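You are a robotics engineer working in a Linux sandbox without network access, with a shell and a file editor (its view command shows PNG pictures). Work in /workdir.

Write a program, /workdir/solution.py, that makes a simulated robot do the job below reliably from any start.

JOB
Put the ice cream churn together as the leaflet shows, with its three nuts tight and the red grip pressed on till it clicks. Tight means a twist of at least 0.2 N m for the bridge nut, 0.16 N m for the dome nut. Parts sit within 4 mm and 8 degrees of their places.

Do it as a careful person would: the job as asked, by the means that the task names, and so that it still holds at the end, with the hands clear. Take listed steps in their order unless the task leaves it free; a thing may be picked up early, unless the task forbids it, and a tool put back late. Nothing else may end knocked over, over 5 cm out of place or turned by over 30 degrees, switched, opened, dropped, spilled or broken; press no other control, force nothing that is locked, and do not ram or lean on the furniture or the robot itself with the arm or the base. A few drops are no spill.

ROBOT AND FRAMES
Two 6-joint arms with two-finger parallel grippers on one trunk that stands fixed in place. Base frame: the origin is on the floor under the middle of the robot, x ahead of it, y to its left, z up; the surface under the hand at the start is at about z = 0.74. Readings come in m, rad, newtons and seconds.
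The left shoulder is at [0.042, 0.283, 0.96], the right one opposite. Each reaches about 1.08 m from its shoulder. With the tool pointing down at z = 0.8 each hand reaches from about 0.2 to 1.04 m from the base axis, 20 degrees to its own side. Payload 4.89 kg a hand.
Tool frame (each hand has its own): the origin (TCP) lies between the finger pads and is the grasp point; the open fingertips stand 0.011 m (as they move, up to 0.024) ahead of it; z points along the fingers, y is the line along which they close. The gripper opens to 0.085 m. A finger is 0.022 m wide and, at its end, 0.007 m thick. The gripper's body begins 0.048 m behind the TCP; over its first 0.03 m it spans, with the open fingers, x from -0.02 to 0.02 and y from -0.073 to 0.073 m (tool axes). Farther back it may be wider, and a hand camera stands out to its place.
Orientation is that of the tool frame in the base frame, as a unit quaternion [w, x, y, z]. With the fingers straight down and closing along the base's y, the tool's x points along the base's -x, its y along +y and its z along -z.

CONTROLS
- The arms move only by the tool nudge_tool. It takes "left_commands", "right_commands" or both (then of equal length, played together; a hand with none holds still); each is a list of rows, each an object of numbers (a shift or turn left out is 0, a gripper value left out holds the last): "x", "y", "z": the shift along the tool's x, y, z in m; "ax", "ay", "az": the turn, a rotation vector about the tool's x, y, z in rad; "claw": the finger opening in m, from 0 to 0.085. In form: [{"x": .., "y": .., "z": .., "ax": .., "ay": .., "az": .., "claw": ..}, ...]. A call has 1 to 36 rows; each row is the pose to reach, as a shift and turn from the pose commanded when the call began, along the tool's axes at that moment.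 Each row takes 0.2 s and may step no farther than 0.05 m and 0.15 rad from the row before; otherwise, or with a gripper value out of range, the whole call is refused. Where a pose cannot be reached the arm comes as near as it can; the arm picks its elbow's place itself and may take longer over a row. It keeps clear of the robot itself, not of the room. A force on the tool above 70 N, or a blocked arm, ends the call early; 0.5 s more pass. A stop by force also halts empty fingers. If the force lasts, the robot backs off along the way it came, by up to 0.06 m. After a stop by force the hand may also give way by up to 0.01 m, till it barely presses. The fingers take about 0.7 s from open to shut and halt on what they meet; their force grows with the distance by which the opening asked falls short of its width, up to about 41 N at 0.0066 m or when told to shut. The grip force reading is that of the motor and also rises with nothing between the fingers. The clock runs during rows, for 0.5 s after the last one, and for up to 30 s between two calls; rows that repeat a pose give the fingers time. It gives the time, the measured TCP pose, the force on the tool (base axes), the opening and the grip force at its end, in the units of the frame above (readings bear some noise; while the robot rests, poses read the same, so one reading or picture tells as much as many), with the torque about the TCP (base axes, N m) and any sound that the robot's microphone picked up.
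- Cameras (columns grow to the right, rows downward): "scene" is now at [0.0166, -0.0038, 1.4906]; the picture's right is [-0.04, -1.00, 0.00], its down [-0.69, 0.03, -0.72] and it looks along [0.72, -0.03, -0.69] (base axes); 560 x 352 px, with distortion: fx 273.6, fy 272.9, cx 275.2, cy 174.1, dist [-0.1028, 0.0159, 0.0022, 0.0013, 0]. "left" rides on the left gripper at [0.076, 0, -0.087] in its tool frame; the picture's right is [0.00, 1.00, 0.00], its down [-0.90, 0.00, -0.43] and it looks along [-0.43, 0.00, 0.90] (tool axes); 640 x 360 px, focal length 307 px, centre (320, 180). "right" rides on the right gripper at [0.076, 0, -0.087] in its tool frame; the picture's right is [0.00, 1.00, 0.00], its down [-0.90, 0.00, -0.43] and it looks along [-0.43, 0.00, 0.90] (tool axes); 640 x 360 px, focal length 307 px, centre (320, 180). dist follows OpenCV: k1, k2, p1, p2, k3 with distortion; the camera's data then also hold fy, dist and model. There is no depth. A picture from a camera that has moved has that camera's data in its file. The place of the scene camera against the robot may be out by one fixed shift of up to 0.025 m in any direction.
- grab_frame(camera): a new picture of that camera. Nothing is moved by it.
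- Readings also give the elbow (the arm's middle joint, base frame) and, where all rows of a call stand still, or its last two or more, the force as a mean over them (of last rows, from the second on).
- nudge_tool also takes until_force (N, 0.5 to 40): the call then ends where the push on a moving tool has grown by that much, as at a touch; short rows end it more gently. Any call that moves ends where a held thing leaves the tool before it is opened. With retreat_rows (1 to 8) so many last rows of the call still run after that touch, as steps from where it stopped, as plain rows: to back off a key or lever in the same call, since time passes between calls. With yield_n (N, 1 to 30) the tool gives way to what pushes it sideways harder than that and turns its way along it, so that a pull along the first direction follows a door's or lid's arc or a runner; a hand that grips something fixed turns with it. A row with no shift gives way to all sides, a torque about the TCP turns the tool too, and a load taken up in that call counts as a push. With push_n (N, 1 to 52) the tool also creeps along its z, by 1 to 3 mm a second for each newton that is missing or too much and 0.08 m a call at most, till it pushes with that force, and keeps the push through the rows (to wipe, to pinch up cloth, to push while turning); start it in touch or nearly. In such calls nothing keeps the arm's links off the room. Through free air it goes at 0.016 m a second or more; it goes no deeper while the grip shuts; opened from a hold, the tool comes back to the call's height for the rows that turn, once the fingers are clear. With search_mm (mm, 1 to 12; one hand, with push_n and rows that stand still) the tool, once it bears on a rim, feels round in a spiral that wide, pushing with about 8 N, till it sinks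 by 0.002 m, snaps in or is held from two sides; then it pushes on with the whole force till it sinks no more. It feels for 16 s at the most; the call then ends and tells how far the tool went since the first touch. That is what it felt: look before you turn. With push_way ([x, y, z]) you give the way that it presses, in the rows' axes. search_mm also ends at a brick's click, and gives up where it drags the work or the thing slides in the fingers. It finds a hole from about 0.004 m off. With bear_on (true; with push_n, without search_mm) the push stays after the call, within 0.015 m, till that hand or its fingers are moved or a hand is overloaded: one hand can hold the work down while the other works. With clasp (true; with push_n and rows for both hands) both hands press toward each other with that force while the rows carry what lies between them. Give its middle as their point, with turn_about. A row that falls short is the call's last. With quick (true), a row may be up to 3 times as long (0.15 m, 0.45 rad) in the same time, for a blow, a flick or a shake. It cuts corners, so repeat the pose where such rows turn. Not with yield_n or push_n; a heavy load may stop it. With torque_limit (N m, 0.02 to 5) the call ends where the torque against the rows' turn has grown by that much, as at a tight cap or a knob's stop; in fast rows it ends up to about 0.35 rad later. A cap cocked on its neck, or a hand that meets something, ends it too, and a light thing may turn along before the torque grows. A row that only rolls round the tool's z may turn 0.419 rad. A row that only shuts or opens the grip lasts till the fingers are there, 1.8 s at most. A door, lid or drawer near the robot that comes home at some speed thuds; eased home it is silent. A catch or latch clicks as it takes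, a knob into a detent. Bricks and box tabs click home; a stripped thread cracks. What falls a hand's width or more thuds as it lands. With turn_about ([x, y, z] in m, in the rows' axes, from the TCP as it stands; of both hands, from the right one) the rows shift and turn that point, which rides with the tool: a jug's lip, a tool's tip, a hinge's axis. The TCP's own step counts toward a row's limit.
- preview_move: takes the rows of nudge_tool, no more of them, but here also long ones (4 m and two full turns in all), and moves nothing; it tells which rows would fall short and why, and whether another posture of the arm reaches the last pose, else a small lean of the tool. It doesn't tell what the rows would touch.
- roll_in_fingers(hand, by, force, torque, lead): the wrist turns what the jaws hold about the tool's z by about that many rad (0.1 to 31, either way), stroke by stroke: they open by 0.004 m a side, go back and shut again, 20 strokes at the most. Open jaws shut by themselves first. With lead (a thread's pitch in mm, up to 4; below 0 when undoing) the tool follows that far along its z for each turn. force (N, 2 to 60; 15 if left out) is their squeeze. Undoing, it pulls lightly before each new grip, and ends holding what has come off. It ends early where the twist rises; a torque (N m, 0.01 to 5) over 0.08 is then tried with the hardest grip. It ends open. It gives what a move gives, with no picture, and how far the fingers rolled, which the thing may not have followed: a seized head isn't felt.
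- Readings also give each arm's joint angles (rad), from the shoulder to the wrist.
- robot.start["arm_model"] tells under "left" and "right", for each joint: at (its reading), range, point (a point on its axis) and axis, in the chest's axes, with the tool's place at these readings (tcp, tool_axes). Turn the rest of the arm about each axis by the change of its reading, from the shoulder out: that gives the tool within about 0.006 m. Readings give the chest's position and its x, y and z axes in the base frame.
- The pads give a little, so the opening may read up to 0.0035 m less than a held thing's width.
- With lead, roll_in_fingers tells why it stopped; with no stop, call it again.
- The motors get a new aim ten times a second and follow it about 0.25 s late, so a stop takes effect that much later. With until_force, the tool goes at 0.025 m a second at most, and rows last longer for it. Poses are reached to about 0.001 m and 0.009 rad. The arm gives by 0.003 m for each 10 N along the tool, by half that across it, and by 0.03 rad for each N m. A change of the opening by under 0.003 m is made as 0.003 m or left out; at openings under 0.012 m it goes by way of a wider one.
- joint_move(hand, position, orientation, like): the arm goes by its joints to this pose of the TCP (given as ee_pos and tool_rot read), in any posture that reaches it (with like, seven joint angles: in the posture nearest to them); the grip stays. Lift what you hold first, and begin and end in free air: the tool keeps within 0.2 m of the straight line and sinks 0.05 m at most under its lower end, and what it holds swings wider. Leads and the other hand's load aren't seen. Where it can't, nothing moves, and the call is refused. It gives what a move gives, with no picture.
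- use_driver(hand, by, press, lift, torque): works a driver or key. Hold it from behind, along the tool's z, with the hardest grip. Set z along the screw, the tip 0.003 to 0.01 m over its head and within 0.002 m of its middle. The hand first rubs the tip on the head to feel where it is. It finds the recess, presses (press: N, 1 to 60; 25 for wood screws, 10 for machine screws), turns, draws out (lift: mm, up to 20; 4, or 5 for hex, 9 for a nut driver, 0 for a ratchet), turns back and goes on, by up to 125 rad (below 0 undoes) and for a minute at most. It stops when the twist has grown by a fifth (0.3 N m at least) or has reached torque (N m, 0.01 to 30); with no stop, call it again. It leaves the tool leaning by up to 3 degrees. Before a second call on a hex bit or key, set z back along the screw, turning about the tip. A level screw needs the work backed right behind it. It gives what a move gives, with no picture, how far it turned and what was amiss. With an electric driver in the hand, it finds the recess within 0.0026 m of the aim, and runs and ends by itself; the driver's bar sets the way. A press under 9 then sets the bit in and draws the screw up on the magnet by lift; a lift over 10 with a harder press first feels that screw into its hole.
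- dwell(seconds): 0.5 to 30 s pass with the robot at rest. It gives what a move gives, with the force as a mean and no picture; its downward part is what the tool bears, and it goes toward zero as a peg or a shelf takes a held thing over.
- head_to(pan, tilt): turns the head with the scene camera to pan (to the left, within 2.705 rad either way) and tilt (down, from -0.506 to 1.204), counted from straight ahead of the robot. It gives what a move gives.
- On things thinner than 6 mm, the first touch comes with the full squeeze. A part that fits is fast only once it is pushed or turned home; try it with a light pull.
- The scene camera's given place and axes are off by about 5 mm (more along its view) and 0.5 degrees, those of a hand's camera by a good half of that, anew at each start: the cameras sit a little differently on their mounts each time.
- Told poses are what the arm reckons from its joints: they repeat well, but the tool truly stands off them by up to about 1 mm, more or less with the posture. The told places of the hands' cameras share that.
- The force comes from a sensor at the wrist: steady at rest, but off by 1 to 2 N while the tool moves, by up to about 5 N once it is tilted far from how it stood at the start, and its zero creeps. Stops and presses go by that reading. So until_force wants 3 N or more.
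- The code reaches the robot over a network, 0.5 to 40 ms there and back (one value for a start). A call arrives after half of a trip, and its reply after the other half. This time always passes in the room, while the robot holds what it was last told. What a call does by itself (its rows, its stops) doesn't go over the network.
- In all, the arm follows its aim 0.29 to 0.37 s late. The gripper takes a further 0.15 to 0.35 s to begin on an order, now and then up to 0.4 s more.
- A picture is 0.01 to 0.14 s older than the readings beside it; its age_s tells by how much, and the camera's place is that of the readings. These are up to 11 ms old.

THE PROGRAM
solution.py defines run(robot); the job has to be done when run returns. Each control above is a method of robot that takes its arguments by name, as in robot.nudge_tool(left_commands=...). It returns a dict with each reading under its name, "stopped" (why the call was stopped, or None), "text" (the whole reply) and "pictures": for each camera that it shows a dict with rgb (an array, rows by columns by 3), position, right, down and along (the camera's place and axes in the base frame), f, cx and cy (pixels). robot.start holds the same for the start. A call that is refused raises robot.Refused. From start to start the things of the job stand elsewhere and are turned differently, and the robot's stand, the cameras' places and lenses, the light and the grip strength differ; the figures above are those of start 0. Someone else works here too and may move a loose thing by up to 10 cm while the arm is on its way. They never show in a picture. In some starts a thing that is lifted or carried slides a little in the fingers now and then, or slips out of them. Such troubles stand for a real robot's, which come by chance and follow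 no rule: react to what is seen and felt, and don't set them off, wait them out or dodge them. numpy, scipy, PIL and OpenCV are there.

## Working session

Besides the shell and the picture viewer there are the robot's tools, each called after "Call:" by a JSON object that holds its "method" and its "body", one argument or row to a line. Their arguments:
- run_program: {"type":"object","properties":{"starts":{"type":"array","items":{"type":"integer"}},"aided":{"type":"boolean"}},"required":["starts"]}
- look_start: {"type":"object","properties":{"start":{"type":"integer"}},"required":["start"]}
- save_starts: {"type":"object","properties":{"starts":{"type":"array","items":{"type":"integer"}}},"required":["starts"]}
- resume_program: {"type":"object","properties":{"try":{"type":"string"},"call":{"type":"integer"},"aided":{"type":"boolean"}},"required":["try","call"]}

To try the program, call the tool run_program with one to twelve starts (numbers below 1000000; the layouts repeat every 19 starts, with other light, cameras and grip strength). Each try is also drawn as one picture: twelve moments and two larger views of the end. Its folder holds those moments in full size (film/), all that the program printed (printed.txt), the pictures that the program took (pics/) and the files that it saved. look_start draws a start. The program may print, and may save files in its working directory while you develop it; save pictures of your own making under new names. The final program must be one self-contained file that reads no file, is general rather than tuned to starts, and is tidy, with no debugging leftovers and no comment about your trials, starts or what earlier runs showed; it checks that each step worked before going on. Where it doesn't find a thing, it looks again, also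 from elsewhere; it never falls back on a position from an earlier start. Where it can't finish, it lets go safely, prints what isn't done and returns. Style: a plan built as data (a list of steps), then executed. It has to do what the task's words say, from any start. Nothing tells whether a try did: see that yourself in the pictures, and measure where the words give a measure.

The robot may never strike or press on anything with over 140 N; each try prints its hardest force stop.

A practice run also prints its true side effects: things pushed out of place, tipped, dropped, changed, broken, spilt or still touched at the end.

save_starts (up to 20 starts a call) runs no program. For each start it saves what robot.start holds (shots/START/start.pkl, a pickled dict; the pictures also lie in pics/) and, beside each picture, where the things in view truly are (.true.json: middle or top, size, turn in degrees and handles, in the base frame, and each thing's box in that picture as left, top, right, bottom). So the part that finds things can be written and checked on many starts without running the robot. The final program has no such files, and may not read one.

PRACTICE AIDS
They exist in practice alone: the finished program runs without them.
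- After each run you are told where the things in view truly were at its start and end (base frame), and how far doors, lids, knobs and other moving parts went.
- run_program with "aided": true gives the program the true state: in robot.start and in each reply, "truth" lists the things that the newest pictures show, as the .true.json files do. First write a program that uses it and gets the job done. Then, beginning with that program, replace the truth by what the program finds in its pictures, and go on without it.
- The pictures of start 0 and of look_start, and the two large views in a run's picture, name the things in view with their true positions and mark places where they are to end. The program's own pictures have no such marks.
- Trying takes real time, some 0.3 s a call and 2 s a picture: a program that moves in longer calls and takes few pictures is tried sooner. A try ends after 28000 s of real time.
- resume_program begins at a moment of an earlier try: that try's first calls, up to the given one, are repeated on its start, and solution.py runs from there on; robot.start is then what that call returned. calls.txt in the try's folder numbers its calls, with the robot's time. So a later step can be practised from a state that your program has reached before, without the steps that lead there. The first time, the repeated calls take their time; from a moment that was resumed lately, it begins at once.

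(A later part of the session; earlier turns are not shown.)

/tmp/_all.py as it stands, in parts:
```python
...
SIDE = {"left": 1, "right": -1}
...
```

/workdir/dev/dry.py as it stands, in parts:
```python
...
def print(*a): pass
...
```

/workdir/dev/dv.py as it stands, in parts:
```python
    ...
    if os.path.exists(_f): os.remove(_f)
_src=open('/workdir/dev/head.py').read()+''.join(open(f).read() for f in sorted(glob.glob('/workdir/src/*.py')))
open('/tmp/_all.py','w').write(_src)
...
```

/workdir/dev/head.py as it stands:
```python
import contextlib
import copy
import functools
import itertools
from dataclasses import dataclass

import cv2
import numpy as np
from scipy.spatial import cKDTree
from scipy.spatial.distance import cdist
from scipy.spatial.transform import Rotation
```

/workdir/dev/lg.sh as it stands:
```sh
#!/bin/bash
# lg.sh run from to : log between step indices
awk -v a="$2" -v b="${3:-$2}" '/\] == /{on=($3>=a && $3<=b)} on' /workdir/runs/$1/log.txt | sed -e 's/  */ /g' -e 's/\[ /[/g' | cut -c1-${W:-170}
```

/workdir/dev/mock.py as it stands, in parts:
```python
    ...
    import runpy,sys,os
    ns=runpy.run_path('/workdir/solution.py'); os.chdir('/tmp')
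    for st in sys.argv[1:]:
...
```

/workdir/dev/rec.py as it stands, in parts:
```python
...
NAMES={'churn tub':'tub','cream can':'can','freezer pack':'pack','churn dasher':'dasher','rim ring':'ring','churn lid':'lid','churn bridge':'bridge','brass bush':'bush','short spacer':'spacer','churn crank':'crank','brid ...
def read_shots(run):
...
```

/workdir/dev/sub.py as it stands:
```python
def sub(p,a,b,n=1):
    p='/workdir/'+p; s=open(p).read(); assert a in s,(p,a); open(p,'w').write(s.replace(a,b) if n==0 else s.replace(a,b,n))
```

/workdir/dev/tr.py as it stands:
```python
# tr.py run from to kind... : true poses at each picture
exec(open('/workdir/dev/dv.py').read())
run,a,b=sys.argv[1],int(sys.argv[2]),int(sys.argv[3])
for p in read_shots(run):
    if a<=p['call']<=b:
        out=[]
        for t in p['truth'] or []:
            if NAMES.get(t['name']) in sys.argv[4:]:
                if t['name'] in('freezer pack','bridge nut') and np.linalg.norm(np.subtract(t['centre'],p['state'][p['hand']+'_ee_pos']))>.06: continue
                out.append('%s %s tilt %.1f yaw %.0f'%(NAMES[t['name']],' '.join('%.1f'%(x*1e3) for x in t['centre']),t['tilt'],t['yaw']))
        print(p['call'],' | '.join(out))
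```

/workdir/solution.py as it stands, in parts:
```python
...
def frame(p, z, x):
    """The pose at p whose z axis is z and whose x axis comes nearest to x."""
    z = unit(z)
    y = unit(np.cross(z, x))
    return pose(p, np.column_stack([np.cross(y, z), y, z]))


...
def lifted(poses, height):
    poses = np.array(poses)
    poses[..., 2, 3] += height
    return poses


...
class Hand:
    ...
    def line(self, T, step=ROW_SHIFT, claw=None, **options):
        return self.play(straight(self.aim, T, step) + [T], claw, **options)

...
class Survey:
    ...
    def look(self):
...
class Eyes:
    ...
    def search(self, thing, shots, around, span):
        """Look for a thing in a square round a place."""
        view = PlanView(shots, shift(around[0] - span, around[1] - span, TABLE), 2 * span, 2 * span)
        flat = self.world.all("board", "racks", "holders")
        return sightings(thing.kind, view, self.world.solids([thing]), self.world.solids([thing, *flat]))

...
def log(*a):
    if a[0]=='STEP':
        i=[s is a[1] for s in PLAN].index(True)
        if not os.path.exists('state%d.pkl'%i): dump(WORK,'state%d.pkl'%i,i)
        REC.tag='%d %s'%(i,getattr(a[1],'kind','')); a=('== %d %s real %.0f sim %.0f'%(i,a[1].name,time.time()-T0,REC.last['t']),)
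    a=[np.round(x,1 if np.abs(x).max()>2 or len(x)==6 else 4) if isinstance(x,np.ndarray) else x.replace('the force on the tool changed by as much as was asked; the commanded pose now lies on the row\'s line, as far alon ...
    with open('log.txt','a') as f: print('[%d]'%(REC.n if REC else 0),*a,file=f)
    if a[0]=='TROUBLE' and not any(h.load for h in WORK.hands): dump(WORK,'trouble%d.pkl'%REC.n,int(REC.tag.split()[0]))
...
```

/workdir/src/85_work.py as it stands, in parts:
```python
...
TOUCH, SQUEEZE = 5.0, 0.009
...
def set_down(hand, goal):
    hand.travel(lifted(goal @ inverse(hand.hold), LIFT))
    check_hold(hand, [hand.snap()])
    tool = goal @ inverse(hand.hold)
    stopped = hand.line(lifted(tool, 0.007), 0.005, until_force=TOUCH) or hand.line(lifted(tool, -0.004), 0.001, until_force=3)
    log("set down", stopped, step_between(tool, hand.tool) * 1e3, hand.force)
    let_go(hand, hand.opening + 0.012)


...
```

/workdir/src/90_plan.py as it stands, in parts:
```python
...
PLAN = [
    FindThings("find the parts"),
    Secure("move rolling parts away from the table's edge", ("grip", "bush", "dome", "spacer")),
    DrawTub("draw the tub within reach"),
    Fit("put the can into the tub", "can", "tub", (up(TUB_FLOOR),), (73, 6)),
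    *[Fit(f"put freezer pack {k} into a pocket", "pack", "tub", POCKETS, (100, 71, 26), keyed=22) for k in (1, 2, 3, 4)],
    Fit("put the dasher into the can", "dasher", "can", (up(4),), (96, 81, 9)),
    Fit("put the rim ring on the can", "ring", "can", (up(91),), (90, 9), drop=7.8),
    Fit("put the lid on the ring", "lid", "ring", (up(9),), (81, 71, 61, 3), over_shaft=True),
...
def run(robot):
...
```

```bash
cd /workdir; sed -n 1,66p src/10_geometry.py; sed -n '/^class Match:/q;p' src/40_vision.py
```

```text
# ----------------------------------------------------------------------------- poses

X, Y, Z = np.eye(3)


def unit(v):
    v = np.asarray(v, float)
    return v / np.maximum(np.linalg.norm(v, axis=-1, keepdims=True), 1e-12)


def pose(p=(0, 0, 0), R=None):
    T = np.eye(4)
    T[:3, 3] = p
    if R is not None:
        T[:3, :3] = R
    return T


def shift(x=0.0, y=0.0, z=0.0):
    return pose((x, y, z))


def turn(axis, angle=1.0):
    return pose(R=Rotation.from_rotvec(np.asarray(axis, float) * angle).as_matrix())


def frame(p, z, x):
    """The pose at p whose z axis is z and whose x axis comes nearest to x."""
    z = unit(z)
    y = unit(np.cross(z, x))
    return pose(p, np.column_stack([np.cross(y, z), y, z]))


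def inverse(T):
    return pose(-T[:3, :3].T @ T[:3, 3], T[:3, :3].T)


def carry(T, points):
    return np.asarray(points) @ T[:3, :3].T + T[:3, 3]


def moved(T, by):
    return pose(T[:3, 3] + by, T[:3, :3])


def lifted(poses, height):
    poses = np.array(poses)
    poses[..., 2, 3] += height
    return poses


def about(point, R):
    return pose(point) @ R @ pose(-np.asarray(point))


def rotvec(T):
    return Rotation.from_matrix(T[:3, :3]).as_rotvec()


def blend(A, B, share):
    R = A[:3, :3] @ turn(rotvec(inverse(A) @ B), share)[:3, :3]
    return pose(A[:3, 3] + share * (B[:3, 3] - A[:3, 3]), R)


def apart(A, B):
    """Distance and angle between two poses."""
# ----------------------------------------------------------------------------- pictures

EDGE_CONTRAST = 9.0
NOMINAL_MOUNT = pose((0.0764, 0, -0.0864), [[0, -0.90266, -0.43036], [1, 0, 0], [0, -0.43036, 0.90266]])


def ramp(value, zero, one):
    return np.clip((value - zero) / (one - zero), 0, 1)


# Each paint is told by how warm (red less blue), how tinted (green less the two) and how light a pixel is.
PAINTS = {
    "grey": lambda warm, tint, light: ramp(np.abs(warm), 0.27, 0.13) * ramp(light, 0.22, 0.35),
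    "white": lambda warm, tint, light: ramp(np.abs(warm - 0.06), 0.27, 0.17) * ramp(light, 0.62, 0.8),
    "green": lambda warm, tint, light: ramp(tint - 0.1 * warm, 0.05, 0.11) * ramp(warm, 0.2, 0.05),
    "blue": lambda warm, tint, light: ramp(warm, -0.15, -0.35) * ramp(tint, 0.13, 0.08),
    "orange": lambda warm, tint, light: ramp(0.12 * warm - tint, 0.06, 0.11) * ramp(tint, -0.23, -0.17) * ramp(warm, 0.1, 0.25),
    "red": lambda warm, tint, light: ramp(tint + 0.12 * np.maximum(warm, 0), -0.06, -0.12),
    "brass": lambda warm, tint, light: np.maximum(ramp(tint, 0.04, 0.1), ramp(warm + tint, 0.56, 0.68)) * ramp(warm, -0.05, 0.05),
    "dark": lambda warm, tint, light: ramp(light + 0.9 * warm, 0.52, 0.36) * ramp(np.abs(tint), 0.13, 0.08),
}


def nudged(T, step):
    """The pose T shifted by step[:3] and turned about its own origin by step[3:], in the outer axes."""
    return pose(T[:3, 3] + step[:3], turn(step[3:])[:3, :3] @ T[:3, :3])


def step_between(A, B):
    return np.r_[B[:3, 3] - A[:3, 3], rotvec(B @ inverse(A))]


def grain_of(image):
    """The run of an image's edges: at each pixel the doubled angle of its slope, as a vector of length 0 to 1."""
    across, down = (cv2.Sobel(image, cv2.CV_32F, *order, scale=1 / 8) for order in ((1, 0), (0, 1)))
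    xx, yy, xy = ((a * b).sum(-1) for a, b in ((across, across), (down, down), (across, down)))
    return np.dstack([xx - yy, 2 * xy]) / (xx + yy + EDGE_CONTRAST ** 2)[..., None]


def doubled(normals):
    return np.stack([normals[..., 0] ** 2 - normals[..., 1] ** 2, 2 * normals[..., 0] * normals[..., 1]], -1)


class Shot:
    """A picture with its camera's place. That of a hand's camera follows from the tool pose and the mount."""

    def __init__(self, picture, hand=None, opening=WIDE_OPEN):
        self.hand, self.opening, self.screens = hand, opening, []
        self.rgb = np.ascontiguousarray(np.asarray(picture["rgb"])[..., :3])
        self.focal, self.middle = picture["f"], np.array([picture["cx"], picture["cy"]]) - 0.5
        if "dist" in picture:
            lens, pinhole = (np.array([[self.focal, 0, self.middle[0]], [0, fy, self.middle[1]], [0, 0, 1]])
                             for fy in (picture["fy"], self.focal))
            self.rgb = cv2.undistort(self.rgb, lens, np.array(picture["dist"], float), None, pinhole)
        self.smooth = cv2.GaussianBlur(self.rgb.astype(np.float32), (0, 0), 0.7)
        axes = Rotation.from_matrix(np.column_stack([picture[k] for k in ("right", "down", "along")]))
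        self.tool = pose(picture["position"], axes.as_matrix()) @ inverse(NOMINAL_MOUNT)
        self.masks, self.grains = {}, {}

    @property
    def camera(self):
        return self.tool @ (self.hand.mount if self.hand else NOMINAL_MOUNT)

    def pixels(self, points):
        q = carry(inverse(self.camera), points)
        return q[..., :2] / np.maximum(q[..., 2:], 1e-3) * self.focal + self.middle

    def rays(self, pixels):
        flat = (np.asarray(pixels, float) - self.middle) / self.focal
        return unit(np.concatenate([flat, np.ones_like(flat[..., :1])], -1)) @ self.camera[:3, :3].T

    def on_level(self, pixels, height):
        eye, rays = self.camera[:3, 3], self.rays(pixels)
        return eye + rays * ((height - eye[2]) / np.minimum(rays[..., 2:], -1e-3))

    def plan(self, image, points):
        """One of this picture's images at a grid of points in space; zero where the picture doesn't show them."""
        pixels = self.pixels(points)
        shown = self.inside(pixels) * sample(self.clear_view(), pixels)
        values = sample(image, np.clip(pixels, -1, 2000))
        return values * (shown if values.ndim == 2 else shown[..., None]).astype(np.float32)

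    def clear_view(self):
        """One where the picture shows the room, zero where it shows the fingers."""
        if "clear" not in self.masks:
            self.masks["clear"] = np.ones(self.rgb.shape[:2], np.float32)
            for shape, T in self.fingers():
                self.masks["clear"] -= cv2.dilate(self.cover(shape, T), np.ones((7, 7)))
        return self.masks["clear"]

    def blank_out(self, balls):
        """Take what the balls cover as not shown."""
        depths = carry(inverse(self.camera), balls[:, :3])[:, 2]
        for pixel, radius, depth in zip(self.pixels(balls[:, :3]), balls[:, 3], depths):
            if depth > radius:
                cv2.circle(self.clear_view(), pixel.astype(int).tolist(), int(1.1 * self.focal * radius / depth) + 3, 0, -1)

    def cover(self, shape, T):
        """The part of the picture that a shape covers, taking each of its solids as convex."""
        covered = np.zeros(self.rgb.shape[:2], np.float32)
        for solid in shape.solids:
            pixels = np.clip(self.pixels(carry(T, solid.samples[::3, 0])), -3000, 3000)
            cv2.fillConvexPoly(covered, cv2.convexHull(np.round(pixels * 8).astype(np.int32)), 1, shift=3)
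        return covered

    def mask(self, paint):
        if paint not in self.masks:
            red, green, blue = np.moveaxis(self.smooth, -1, 0)
            light = np.maximum(np.maximum(red, green), blue)
            warm, tint = (red - blue) / (light + 20), (green - (red + blue) / 2) / (light + 20)
            self.masks[paint] = PAINTS[paint](warm, tint, light / 255).astype(np.float32)
        return self.masks[paint]

    def grain(self, blur):
        if blur not in self.grains:
            self.grains[blur] = cv2.GaussianBlur(grain_of(self.smooth), (0, 0), blur).astype(np.float16)
        return self.grains[blur].astype(np.float32)

    def fingers(self):
        return [(finger_shape(round(self.opening / MM)), self.tool)] if self.hand else []

    def inside(self, pixels, border=3):
        height, width = self.rgb.shape[:2]
        return ((pixels >= border) & (pixels <= (width - 1 - border, height - 1 - border))).all(-1)

    def faces(self, shape, T):
        """Whether any of a shape may be in the picture."""
        depth = carry(inverse(self.camera), carry(T, shape.centre))[2]
        return depth > 0.02 and self.inside(self.pixels(carry(T, shape.centre)), -1.3 * shape.radius / depth * self.focal)

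    def hidden(self, points, things):
        """Which points lie behind one of the things."""
        eye = self.camera[:3, 3]
        reach = np.linalg.norm(points - eye, axis=1)
        rays = (points - eye) / reach[:, None]
        met = np.full(len(points), np.inf)
        for shape, T in things:
            to = carry(T, shape.centre) - eye
            if len(rays) and to @ to - (rays @ to).max() ** 2 < shape.radius ** 2:
                met = np.minimum(met, depth_of(shape.solids, carry(inverse(T), eye), rays @ T[:3, :3]))
        return met < reach - 1.5 * MM


def sample(image, pixels):
    """An image's values at an (n, m, 2) array of pixel places."""
    pixels = np.asarray(pixels, np.float32)
    return cv2.remap(image, pixels[..., 0], pixels[..., 1], cv2.INTER_LINEAR, borderMode=cv2.BORDER_REPLICATE)
```

```bash
cd /workdir; export OMP_NUM_THREADS=1; cat > /tmp/c.py <<'EOF'
exec(open('/workdir/dev/dv.py').read())
import glob
for d in sorted(glob.glob('/workdir/runs/020_*')):
    seen={}; out=[]
    for p in read_shots(d):
        tcp=[np.array(p['state'][h+'_ee_pos']) for h in SIDE]; held=any(p['state'][h+'_grip_width']<.06 for h in SIDE)
        for t in p['truth'] or []:
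            k=NAMES.get(t['name'],t['name']); c=np.array(t['centre']); old=seen.setdefault(k,[])
            if not any(np.linalg.norm(c-o)<.008 for o in old):
                if p['tag'].split()[0]!='0' and not held and c[2]<.84 and len(old)>={'pack':4,'nut':2}.get(k,1):
                    tub=seen['tub'][-1]
                    if k=='tub' or np.linalg.norm((c-tub)[:2])>.11: out.append('%s@%d(%s) %.0f'%(k,p['call'],p['tag'].strip(),1e3*min(np.linalg.norm(c-o) for o in old)))
                old.append(c)
    print(d[-2:],'; '.join(out))
EOF
python3 /tmp/c.py; grep -h "aside" runs/020_*/log.txt | wc -l;  grep -H "aside" runs/020_*/log.txt | sed 's/runs.020_start//; s/.log.txt//' | awk '{printf "%s %s %s; ", $1,$3,$4}'
```

```text
56 tub@38(2) 126; pack@144(6 pack) 30
57 tub@36(2) 198; pack@156(7 pack) 92
61 tub@46(2) 176; pack@155(6 pack) 33; dasher@227(8 dasher) 29; crank@421(16 bush) 81
66 
67 pack@119(5 pack) 29
68 tub@38(2) 214
69 tub@36(2) 100; bush@403(16 bush) 31
70 
71 nut@336(14 nut) 23; nut@358(14 nut) 34; spacer@429(17 spacer) 78; grip@559(22 grip) 14
77 tub@61(2) 65; nut@472(12 nut) 138; nut@511(12 nut) 31; crank@670(18 crank) 29
81 pack@185(7 pack) 31; crank@491(18 crank) 29
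19
56:[130] pack 0; 56:[175] pack 0; 61:[213] dasher 90; 66:[26] ring 0; 67:[105] pack 0; 67:[175] pack 0; 69:[128] pack 0; 69:[389] bush 90; 69:[405] bush 0; 70:[26] grip 0; 70:[43] bush 0; 71:[344] nut 90; 77:[34] grip 88; 77:[480] nut 90; 77:[497] nut 90; 77:[656] crank 0; 81:[26] grip 0; 81:[171] pack 0; 81:[477] crank 0; 
```

```bash
cd /workdir; export OMP_NUM_THREADS=1; W=110 dev/lg.sh 020_start61 16 | head -8; W=110 dev/lg.sh 020_start61 18 | head -5; python3 dev/tr.py 020_start61 412 426 crank bush; W=110 dev/lg.sh 020_start66 1 2| head
```

```text
[419] == 16 put the bush into the bridge real 1648 sim 1235
[423] locate bush 0.63 0.65 [0.8366 -0.2733 0.7584] 0 0.7486
[423] twin 0.37
[423] neighbour crank 0.49 [0.8308 -0.3203 0.7653] [0.757 -0.3457 0.7683]
[423] move right 0.0 [0, 0]
[425] pregrasp bush 0.58 [0.3 0.3 0.2 12.8 -20.1 0.5]
[428] gripped None 24.8 25.4 [-0.3 0.3 0.2 4.4 3.3 0.2] [1. -0.8 0.5]
[435] hold bush 0.61 [0.3 -0.1 0.6 0.5 -0.9 -0.2] firm 0.61 old 0.36
[469] == 18 put the crank on the shaft's square real 1778 sim 1338
[473] locate crank 0.64 0.66 [0.7551 -0.3484 0.7655] 0 0.749
[473] move right 0.0 [0, 0]
[475] pregrasp crank 0.64 [-0.2 0.1 -0.3 5.8 1.6 0.2]
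[478] gripped None 24.8 25.0 [0.1 0.3 -0. 4.2 0.2 -0.8] [0.3 -0.3 0.6]
417 bush 836.0 -273.0 758.0 tilt 0.0 yaw 65 | crank 830.0 -320.0 764.0 tilt 0.0 yaw 0
419 bush 836.0 -273.0 758.0 tilt 0.0 yaw 65 | crank 830.0 -320.0 764.0 tilt 0.0 yaw 0
421 bush 836.0 -273.0 758.0 tilt 0.0 yaw 65 | crank 754.0 -348.0 764.0 tilt 0.0 yaw -1
423 bush 836.0 -273.0 758.0 tilt 0.0 yaw 65 | crank 754.0 -348.0 764.0 tilt 0.0 yaw -1
425 bush 836.0 -273.0 758.0 tilt 0.0 yaw 65 | crank 754.0 -348.0 764.0 tilt 0.0 yaw -1
[21] == 1 move rolling parts away from the table's edge real 269 sim 29
[21] == 2 draw the tub within reach real 269 sim 29
[26] locate ring 0.32 0.67 [0.7604 0.1636 0.7531] 8 0.7404
[26] aside ring 0 [0.82 0.24 0.748]
[28] pregrasp ring 0.61 [0.2 -0.2 -0.1 4.7 3.1 -0.1]
[31] gripped None 9.1 10.4 [-0.2 0.2 -0.1 3.1 -2.9 -6. ] [0.2 0.4 1.2]
[34] hold ring 0.58 [0.8 -0.7 -0.6 7. -0.8 3.9] firm 0.58 old 0.29
[36] set down row 9 (left): F [0. -0.5 1.2 1. 2. 3.6] [0.3 0.5 0.6]
[43] locate tub 0.09 0.63 [0.9243 -0.0093 0.8201] 0 0.7396
[46] pregrasp tub 0.52 [-0. 0.2 -0. -0.5 -0.2 -0.1]
```

```bash
cd /workdir; export OMP_NUM_THREADS=1; python3 - <<'EOF'
exec(open('/workdir/dev/sub.py').read())
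sub('src/85_work.py','''    stopped = hand.line(lifted(tool, 0.007), 0.005, until_force=TOUCH) or hand.line(lifted(tool, -0.004), 0.001, until_force=3)
    log("set down", stopped, step_between''','''    if not hand.line(lifted(tool, 0.007), 0.005, until_force=TOUCH):
        hand.line(lifted(tool, -0.004), 0.001, until_force=3)
    log("set down", step_between''')
sub('src/90_plan.py','drop=7.8','drop=8.3')
EOF
cat > dev/doc.py <<'EOF'
"""Put the ice cream churn together as its leaflet shows.

The job is the list PLAN at the end of this file, and run() works through it. The parts are found by fitting their
shapes to the pictures of the hands' cameras. Each is taken in a grasp that suits both where it lies and where it goes,
lowered by touch, and seen to sit in its place before the next step begins. After trouble the hands rise clear, put down
what they hold, and the step is tried again from a new look.

Poses are 4 x 4 matrices in the base frame. Lengths are in m unless they are said to be in mm.
"""

EOF
cat > dev/final.py <<'EOF'
# build the final solution.py
import glob,re,ast,sys
t=open('/workdir/dev/doc.py').read()+open('/workdir/dev/head.py').read()+''.join(open(f).read() for f in sorted(glob.glob('/workdir/src/*.py')))
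t=re.sub(r'(?m)^ *log\(.*\n','',t).rstrip()+'\n'
open('/workdir/solution.py','w').write(t); tree=ast.parse(t)
assert not re.search(r'\b(log|extras)\(',t)
loads=[n.id for n in ast.walk(tree) if isinstance(n,ast.Name) and isinstance(n.ctx,ast.Load)]+[n.attr for n in ast.walk(tree) if isinstance(n,ast.Attribute) and isinstance(n.ctx,ast.Load)]
for f in ast.walk(tree):
    if isinstance(f,(ast.FunctionDef,ast.ClassDef)) and f.name not in loads and not f.name.startswith('__'): print('unused def',f.name)
    if isinstance(f,ast.FunctionDef):
        own={n.id for n in ast.walk(f) if isinstance(n,ast.Name) and isinstance(n.ctx,ast.Load)}
        un=({n.id for n in ast.walk(f) if isinstance(n,ast.Name) and isinstance(n.ctx,ast.Store)}|{a.arg for a in f.args.args})-own-{'_','self'}
        if un: print('unused in',f.name,un)
for n in ast.walk(tree):
    if isinstance(n,ast.Attribute) and isinstance(n.ctx,ast.Store) and n.attr not in loads: print('unused attr',n.attr)
for s in tree.body:
    if isinstance(s,ast.Assign):
        for n in ast.walk(s):
            if isinstance(n,ast.Name) and isinstance(n.ctx,ast.Store) and n.id not in loads: print('unused const',n.id)
L=t.split('\n'); print(len(L),'lines; over 130:',sum(len(l)>130 for l in L),'over 120:',sum(len(l)>120 for l in L))
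EOF
python3 dev/final.py; awk 'length>130{print FILENAME":"FNR": "$0}' src/*.py | grep -v " log(" | cut -c1-200; cat src/20_solids.py | head -120
```

```text
unused def on_level
unused in lower {'stopped'}
2509 lines; over 130: 13 over 120: 58
src/50_world.py:101:             gaps.append(flat * np.minimum(clutter.query(spots[:, None, :2] + skin[:, :2], distance_upper_bound=0.08)[0].min(1), 0.08))
src/60_find.py:141:             found.append((float(best[i, j]), self.corner @ shift(i * CELL, j * CELL, height) @ rest_poses(kind, way)[which[i, j]]))
src/60_find.py:191:     guesses = sorted((guess for way in range(len(RESTS[kind])) for guess in view.candidates(kind, way, taken, 2)), key=first)[::-1]
src/60_find.py:199:                 places.append((middle, [T] + (all_rests(kind, middle, others) if shape.radius < 0.025 and len(places) < 4 else [])))
src/70_survey.py:9:         self.cells = grid_over(world.table @ shift(z=0.02), np.arange(0.02, 0.6, 0.05), np.arange(-0.55, 0.56, 0.05)).reshape(-1, 3)
src/75_look.py:240:             fits = [fit(thing.shape, lifted(place, rise), shots, prior, others, (6, 3, 1.5)) for rise in np.arange(0, highest + MM, 4 * MM)]
src/75_look.py:245:             if not thing.lost and np.hypot(*off[:2]) < 0.004 and -0.004 < off[2] < 0.0035 + give and np.linalg.norm(off[3:]) < 0.17:
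src/80_grasp.py:64:                + pinches((31.5, 0, 66), 4, (7,), 45, lying(90, about=Y)) + pinches((31.5, 0, 35), 4, (7,), 45, lying(90, about=Y), 1)),
src/86_crank.py:10:     options = [(strain(hand.side, arc @ fork.at).max() + strain(hand.side, arc @ fork.at @ shift(z=-APPROACH)).max(), hand, arc @ fork.at)
src/87_steps.py:148:             for off in (shift(0.01, 0.005) @ about(T[:3, 3], turn(Z, 0.05)), shift(0.003, -0.005) @ about(T[:3, 3], turn(Z, -0.05))):
src/87_steps.py:162:         others = sorted(((gap_from_above(other.skin, thing.skin), other) for other in eyes.world.loose() if other is not thing), key=first)
src/87_steps.py:256:         if np.isfinite(cost) and hand not in found and hand.room([lifted(tool, up) for up in (0, 0.02, APPROACH)], opening, [thing]) > 0:
src/87_steps.py:354:         touched = hand.line(lifted(tool, 0.008), 0.006, until_force=TOUCH) or hand.line(lifted(tool, -0.012), 0.0013, until_force=TOUCH)
# ----------------------------------------------------------------------------- solids

MM = 1e-3
EDGE_STEP = 1.0 * MM
CREASE = np.cos(np.radians(38))


def circle(radius, x=0.0, y=0.0, corners=24):
    a = np.arange(corners) * 2 * np.pi / corners
    return np.column_stack([x + radius * np.cos(a), y + radius * np.sin(a)])


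def rectangle(length, width, x=0.0, y=0.0):
    return np.array([(-1, -1), (1, -1), (1, 1), (-1, 1)]) * (length / 2, width / 2) + (x, y)


def rounded(length, width, radius):
    corner = circle(radius, length / 2 - radius, width / 2 - radius, 12)[:4]
    half = np.vstack([corner, corner[::-1] * (-1, 1)])
    return np.vstack([half, -half])


def outward(corners):
    along = unit(np.roll(corners, -1, 0) - corners)
    return np.column_stack([along[:, 1], -along[:, 0]])


def polygon_distance(corners, normals, sides, points):
    """Signed distance of plane points from a polygon, taken from the given sides."""
    a, run = corners[sides], (np.roll(corners, -1, 0) - corners)[sides]
    rel = points[:, None] - a
    share = np.clip((rel * run).sum(-1) / (run * run).sum(-1), 0, 1)
    gap = np.linalg.norm(rel - share[..., None] * run, axis=-1)
    side = (rel * normals[sides]).sum(-1)
    nearest = np.argmin(gap - 1e-4 * np.abs(side), axis=1)
    rows = np.arange(len(points))
    return np.where(side[rows, nearest] < 0, -1, 1) * gap[rows, nearest]


class Solid:
    """A rigid piece. Each of its edges is (start, end, normal of one face, normal of the other)."""

    def __init__(self, edges, paint, at):
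        self.paint = paint
        self.at = np.eye(4) if at is None else at
        self.back = inverse(self.at)
        samples = []
        for start, end, one, other in edges:
            count = max(1, round(np.linalg.norm(end - start) / EDGE_STEP))
            points = start + np.outer((np.arange(count) + 0.5) / count, end - start)
            samples.append(np.hstack([points, np.tile(np.r_[unit(end - start), one, other], (count, 1))]))
        self.samples = np.vstack(samples).reshape(-1, 4, 3) @ self.at[:3, :3].T
        self.samples[:, 0] += self.at[:3, 3]
        self.centre = (self.samples[:, 0].min(0) + self.samples[:, 0].max(0)) / 2
        self.radius = np.linalg.norm(self.samples[:, 0] - self.centre, axis=1).max() + EDGE_STEP


class Round(Solid):
    """A turned piece, from its section: (radius, height) in mm, counter-clockwise."""

    def __init__(self, section, paint=None, at=None):
        self.corners = np.array(section, float) * MM
        self.normals = outward(self.corners)
        self.ends = np.roll(self.corners, -1, 0)
        self.sides = np.flatnonzero(self.corners[:, 0] + self.ends[:, 0] > 0)
        count = int(np.clip(np.sqrt(self.corners[:, 0].max() / MM) * 9, 24, 64))
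        spokes = circle(1, corners=count)
        faces = unit(spokes + np.roll(spokes, -1, 0))

        def spun(pair, spoke):
            return np.array([*(pair[0] * spoke), pair[1]])

        edges = []
        for i, (corner, normal) in enumerate(zip(self.corners, self.normals)):
            if corner[0] > 0:
                edges += [(spun(corner, spokes[k - 1]), spun(corner, spokes[k]), spun(normal, faces[k - 1]),
                           spun(self.normals[i - 1], faces[k - 1])) for k in range(count)]
            if i in self.sides and normal[0] > 0.2:
                edges += [(spun(corner, spokes[k]), spun(self.ends[i], spokes[k]), spun(normal, faces[k - 1]),
                           spun(normal, faces[k])) for k in range(count)]
        super().__init__(edges, paint, at)

    def distance(self, points):
        p = carry(self.back, points)
        flat = np.column_stack([np.hypot(p[:, 0], p[:, 1]), p[:, 2]])
        return polygon_distance(self.corners, self.normals, self.sides, flat)

    def depth(self, eye, rays):
        o, d = carry(self.back, eye), rays @ self.back[:3, :3].T
        start, run, n = self.corners[self.sides], (self.ends - self.corners)[self.sides], self.normals[self.sides]
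        k = (n * start).sum(1) - n[:, 1] * o[2]
        dz = d[:, 2:] * n[:, 1]
        a = (d[:, :2] ** 2).sum(1)[:, None] * n[:, 0] ** 2 - dz ** 2
        b = (d[:, :2] @ o[:2])[:, None] * n[:, 0] ** 2 + k * dz
        c = (o[:2] @ o[:2]) * n[:, 0] ** 2 - k ** 2
        best = np.full(len(d), np.inf)
        with np.errstate(invalid="ignore", divide="ignore"):
            root = np.sqrt(b * b - a * c + 1e-15)
            for t in ((-b - root) / a, (-b + root) / a):
                dr = np.hypot(o[0] + t * d[:, :1], o[1] + t * d[:, 1:2]) - start[:, 0]
                dh = o[2] + t * d[:, 2:] - start[:, 1]
                share = (dr * run[:, 0] + dh * run[:, 1]) / (run * run).sum(1)
                on = (t > 0) & (share >= 0) & (share <= 1) & (np.abs(dr * n[:, 0] + dh * n[:, 1]) < 1e-4)
                best = np.minimum(best, np.where(on, t, np.inf).min(1))
        return best


class Block(Solid):
    """A convex outline (mm, counter-clockwise) drawn out from one height to another, with through holes."""

    def __init__(self, outline, low, high, paint=None, at=None, holes=(), end_edges=True):
        self.corners = np.array(outline, float) * MM
        self.normals = outward(self.corners)
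        self.low, self.high = low * MM, high * MM
        edges = []
        for k, loop in enumerate([self.corners] + [np.array(hole)[::-1] * MM for hole in holes]):
            walls = np.column_stack([outward(loop), np.zeros(len(loop))])
            for i in range(len(loop)):
                for height, face in ((self.low, -Z), (self.high, Z)) * end_edges:
                    edges.append((np.r_[loop[i - 1], height], np.r_[loop[i], height], face, walls[i - 1]))
```

```bash
cd /workdir; wc -l src/* solution.py; cat dev/final.py; awk 'length>130{print FILENAME":"FNR": "$0}' src/*; grep -n "on_level" src/*; grep -n "stopped" src/85_work* 
```

```text
    93 src/10_geometry.py
   195 src/20_solids.py
    69 src/25_parts.py
   127 src/30_arm.py
   289 src/40_vision.py
   380 src/50_world.py
   202 src/60_find.py
    43 src/70_survey.py
   252 src/75_look.py
   163 src/80_grasp.py
    41 src/82_tub.py
   151 src/85_work.py
    62 src/86_crank.py
   365 src/87_steps.py
    79 src/90_plan.py
  2508 solution.py
  5019 total
# build the final solution.py
import glob,re,ast,sys
t=open('/workdir/dev/doc.py').read()+open('/workdir/dev/head.py').read()+''.join(open(f).read() for f in sorted(glob.glob('/workdir/src/*.py')))
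t=re.sub(r'(?m)^ *log\(.*\n','',t).rstrip()+'\n'
open('/workdir/solution.py','w').write(t); tree=ast.parse(t)
assert not re.search(r'\b(log|extras)\(',t)
loads=[n.id for n in ast.walk(tree) if isinstance(n,ast.Name) and isinstance(n.ctx,ast.Load)]+[n.attr for n in ast.walk(tree) if isinstance(n,ast.Attribute) and isinstance(n.ctx,ast.Load)]
for f in ast.walk(tree):
    if isinstance(f,(ast.FunctionDef,ast.ClassDef)) and f.name not in loads and not f.name.startswith('__'): print('unused def',f.name)
    if isinstance(f,ast.FunctionDef):
        own={n.id for n in ast.walk(f) if isinstance(n,ast.Name) and isinstance(n.ctx,ast.Load)}
        un=({n.id for n in ast.walk(f) if isinstance(n,ast.Name) and isinstance(n.ctx,ast.Store)}|{a.arg for a in f.args.args})-own-{'_','self'}
        if un: print('unused in',f.name,un)
for n in ast.walk(tree):
    if isinstance(n,ast.Attribute) and isinstance(n.ctx,ast.Store) and n.attr not in loads: print('unused attr',n.attr)
for s in tree.body:
    if isinstance(s,ast.Assign):
        for n in ast.walk(s):
            if isinstance(n,ast.Name) and isinstance(n.ctx,ast.Store) and n.id not in loads: print('unused const',n.id)
L=t.split('\n'); print(len(L),'lines; over 130:',sum(len(l)>130 for l in L),'over 120:',sum(len(l)>120 for l in L))
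src/50_world.py:101:             gaps.append(flat * np.minimum(clutter.query(spots[:, None, :2] + skin[:, :2], distance_upper_bound=0.08)[0].min(1), 0.08))
src/60_find.py:141:             found.append((float(best[i, j]), self.corner @ shift(i * CELL, j * CELL, height) @ rest_poses(kind, way)[which[i, j]]))
src/60_find.py:191:     guesses = sorted((guess for way in range(len(RESTS[kind])) for guess in view.candidates(kind, way, taken, 2)), key=first)[::-1]
src/60_find.py:199:                 places.append((middle, [T] + (all_rests(kind, middle, others) if shape.radius < 0.025 and len(places) < 4 else [])))
src/70_survey.py:9:         self.cells = grid_over(world.table @ shift(z=0.02), np.arange(0.02, 0.6, 0.05), np.arange(-0.55, 0.56, 0.05)).reshape(-1, 3)
src/75_look.py:121:         log("locate", thing.kind, round(score, 2), round(known, 2), thing.centre, round(np.degrees(lean(thing.T))), round(lowest(thing.kind, thing.T), 4))
src/75_look.py:240:             fits = [fit(thing.shape, lifted(place, rise), shots, prior, others, (6, 3, 1.5)) for rise in np.arange(0, highest + MM, 4 * MM)]
src/75_look.py:245:             if not thing.lost and np.hypot(*off[:2]) < 0.004 and -0.004 < off[2] < 0.0035 + give and np.linalg.norm(off[3:]) < 0.17:
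src/80_grasp.py:64:                + pinches((31.5, 0, 66), 4, (7,), 45, lying(90, about=Y)) + pinches((31.5, 0, 35), 4, (7,), 45, lying(90, about=Y), 1)),
src/85_work.py:24:     log("gripped", stopped, round(hand.opening * 1e3, 1), round(grasp.width * 1e3, 1), step_between(tool, hand.tool) * 1e3, hand.force)
src/85_work.py:73:     log("hold", hand.load.kind, round(score, 2), step_between(hand.hold, hold) * 1e3, "firm", round(fits[0][0], 2), "old", round(agreement(matches, hand.hold), 2))
src/86_crank.py:10:     options = [(strain(hand.side, arc @ fork.at).max() + strain(hand.side, arc @ fork.at @ shift(z=-APPROACH)).max(), hand, arc @ fork.at)
src/87_steps.py:148:             for off in (shift(0.01, 0.005) @ about(T[:3, 3], turn(Z, 0.05)), shift(0.003, -0.005) @ about(T[:3, 3], turn(Z, -0.05))):
src/87_steps.py:162:         others = sorted(((gap_from_above(other.skin, thing.skin), other) for other in eyes.world.loose() if other is not thing), key=first)
src/87_steps.py:177:                 log("move", move.hand.side, move.grasp.cost, [round(np.degrees(angle_between((T @ move.grasp.at)[:3, 2], -Z))) for T in (move.start, move.goal)])
src/87_steps.py:233:             log("peck", stopped, round((thing.T[2, 3] - goal[2, 3]) * 1e3, 1), step_between(part_at(thing.T[2, 3] - goal[2, 3], np.zeros(3)), thing.T) * 1e3, hand.force)
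src/87_steps.py:256:         if np.isfinite(cost) and hand not in found and hand.room([lifted(tool, up) for up in (0, 0.02, APPROACH)], opening, [thing]) > 0:
src/87_steps.py:354:         touched = hand.line(lifted(tool, 0.008), 0.006, until_force=TOUCH) or hand.line(lifted(tool, -0.012), 0.0013, until_force=TOUCH)
src/40_vision.py:72:    def on_level(self, pixels, height):
21:    stopped = hand.line(tool @ shift(z=-0.015), 0.006, until_force=TOUCH) or hand.line(tool, 0.003, until_force=TOUCH)
22:    if not stopped:
24:    log("gripped", stopped, round(hand.opening * 1e3, 1), round(grasp.width * 1e3, 1), step_between(tool, hand.tool) * 1e3, hand.force)
25:    if stopped or not max(0.5 * MM, grasp.width - 6 * MM) < hand.opening < grasp.width + 4.5 * MM:
```

```bash
cd /workdir; cat src/90_plan*; cat dev/doc.py dev/head.py
```

```text
# ----------------------------------------------------------------------------- the plan


def up(height, x=0.0):
    return shift(x * MM, 0, height * MM)


POCKETS = tuple(pocket_place(k, TUB_FLOOR) for k in range(4))
STUDS = (up(149.8, POST_SPAN), up(149.8, -POST_SPAN))
ACROSS = (up(157) @ turn(Z, np.pi / 2), up(157) @ turn(Z, -np.pi / 2))
PLAN = [
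    FindThings("find the parts"),
    Secure("move rolling parts away from the table's edge", ("grip", "bush", "dome", "spacer")),
    DrawTub("draw the tub within reach"),
    Fit("put the can into the tub", "can", "tub", (up(TUB_FLOOR),), (73, 6)),
    *[Fit(f"put freezer pack {k} into a pocket", "pack", "tub", POCKETS, (100, 71, 26), keyed=22) for k in (1, 2, 3, 4)],
    Fit("put the dasher into the can", "dasher", "can", (up(4),), (96, 81, 9)),
    Fit("put the rim ring on the can", "ring", "can", (up(91),), (90, 9), drop=8.3),
    Fit("put the lid on the ring", "lid", "ring", (up(9),), (81, 71, 61, 3), over_shaft=True),
    Fit("put the bridge on the studs", "bridge", "tub", (up(POST_TOP),), (55, 35, 21), keyed=POST_SPAN),
    Fit("put a bridge nut on its stud", "nut", "tub", STUDS, (10.5,), rest=5.5, give=1.5, threaded=True),
    Tighten("tighten that bridge nut", "nut", twist=0.3, height=7.5),
    Fit("put the other bridge nut on its stud", "nut", "tub", STUDS, (10.5,), rest=5.5, give=1.5, threaded=True),
    Tighten("tighten the other bridge nut", "nut", twist=0.3, height=7.5),
    Fit("put the bush into the bridge", "bush", "bridge", (up(1.8),), (53, 44, 33, 8), over_shaft=True),
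    Fit("put the spacer on the shaft", "spacer", "dasher", (up(143.8),), (33, 24, 13)),
    Fit("put the crank on the shaft's square", "crank", "dasher", ACROSS, (20, 10), keyed=5),
    Fit("put the dome nut on the shaft", "dome", "dasher", (up(168.6),), (9,), rest=6.6, give=1, threaded=True),
    Tighten("tighten the dome nut", "dome", twist=0.24, height=2, on_shaft=True),
    SwingAcross("swing the crank across the bridge"),
    Fit("put the red grip on the crank's pin", "grip", "crank", (up(11.6, -CRANK_THROW),), (21.5,), rest=3, give=8),
    Press("press the red grip on till it clicks", "grip", forces=(18, 30, 42, 52)),
]
TRIES = 7


def set_up(robot):
    world = World()
    hands = [Hand(robot, side, world) for side in SIDE]
    hands[0].other, hands[1].other = hands[::-1]
    return Eyes(robot, world, hands)


def attempt(robot, action, *arguments):
    """Do something. Returns the trouble that there was, or None."""
    try:
        action(*arguments)
    except (Trouble, robot.Refused) as trouble:
        print(f"Trouble: {trouble}")
        log("TROUBLE", trouble)
        return trouble
    return None


def carry_out(robot, eyes, steps):
    """Work through the steps, trying each again after trouble. Returns those that are left undone."""
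    at, failures = 0, [0] * len(steps)
    while at < len(steps) and failures[at] < TRIES:
        log("STEP", steps[at])
        trouble = attempt(robot, steps[at].do, eyes)
        if trouble is None:
            at += 1
            continue
        failures[at] += 1
        at -= isinstance(trouble, Setback)
        if all(attempt(robot, recover, eyes.hands) for _ in range(3)):
            break
    return steps[at:]


def run(robot):
    eyes = set_up(robot)
    undone = carry_out(robot, eyes, PLAN)
    for hand in eyes.hands:
        attempt(robot, hand.park)
    if undone:
        print("Not done: " + "; ".join(step.name for step in undone) + ".")
    else:
        print("The churn is put together.")
"""Put the ice cream churn together as its leaflet shows.

The job is the list PLAN at the end of this file, and run() works through it. The parts are found by fitting their
shapes to the pictures of the hands' cameras. Each is taken in a grasp that suits both where it lies and where it goes,
lowered by touch, and seen to sit in its place before the next step begins. After trouble the hands rise clear, put down
what they hold, and the step is tried again from a new look.

Poses are 4 x 4 matrices in the base frame. Lengths are in m unless they are said to be in mm.
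"""

import contextlib
import copy
import functools
import itertools
from dataclasses import dataclass

import cv2
import numpy as np
from scipy.spatial import cKDTree
from scipy.spatial.distance import cdist
from scipy.spatial.transform import Rotation
```

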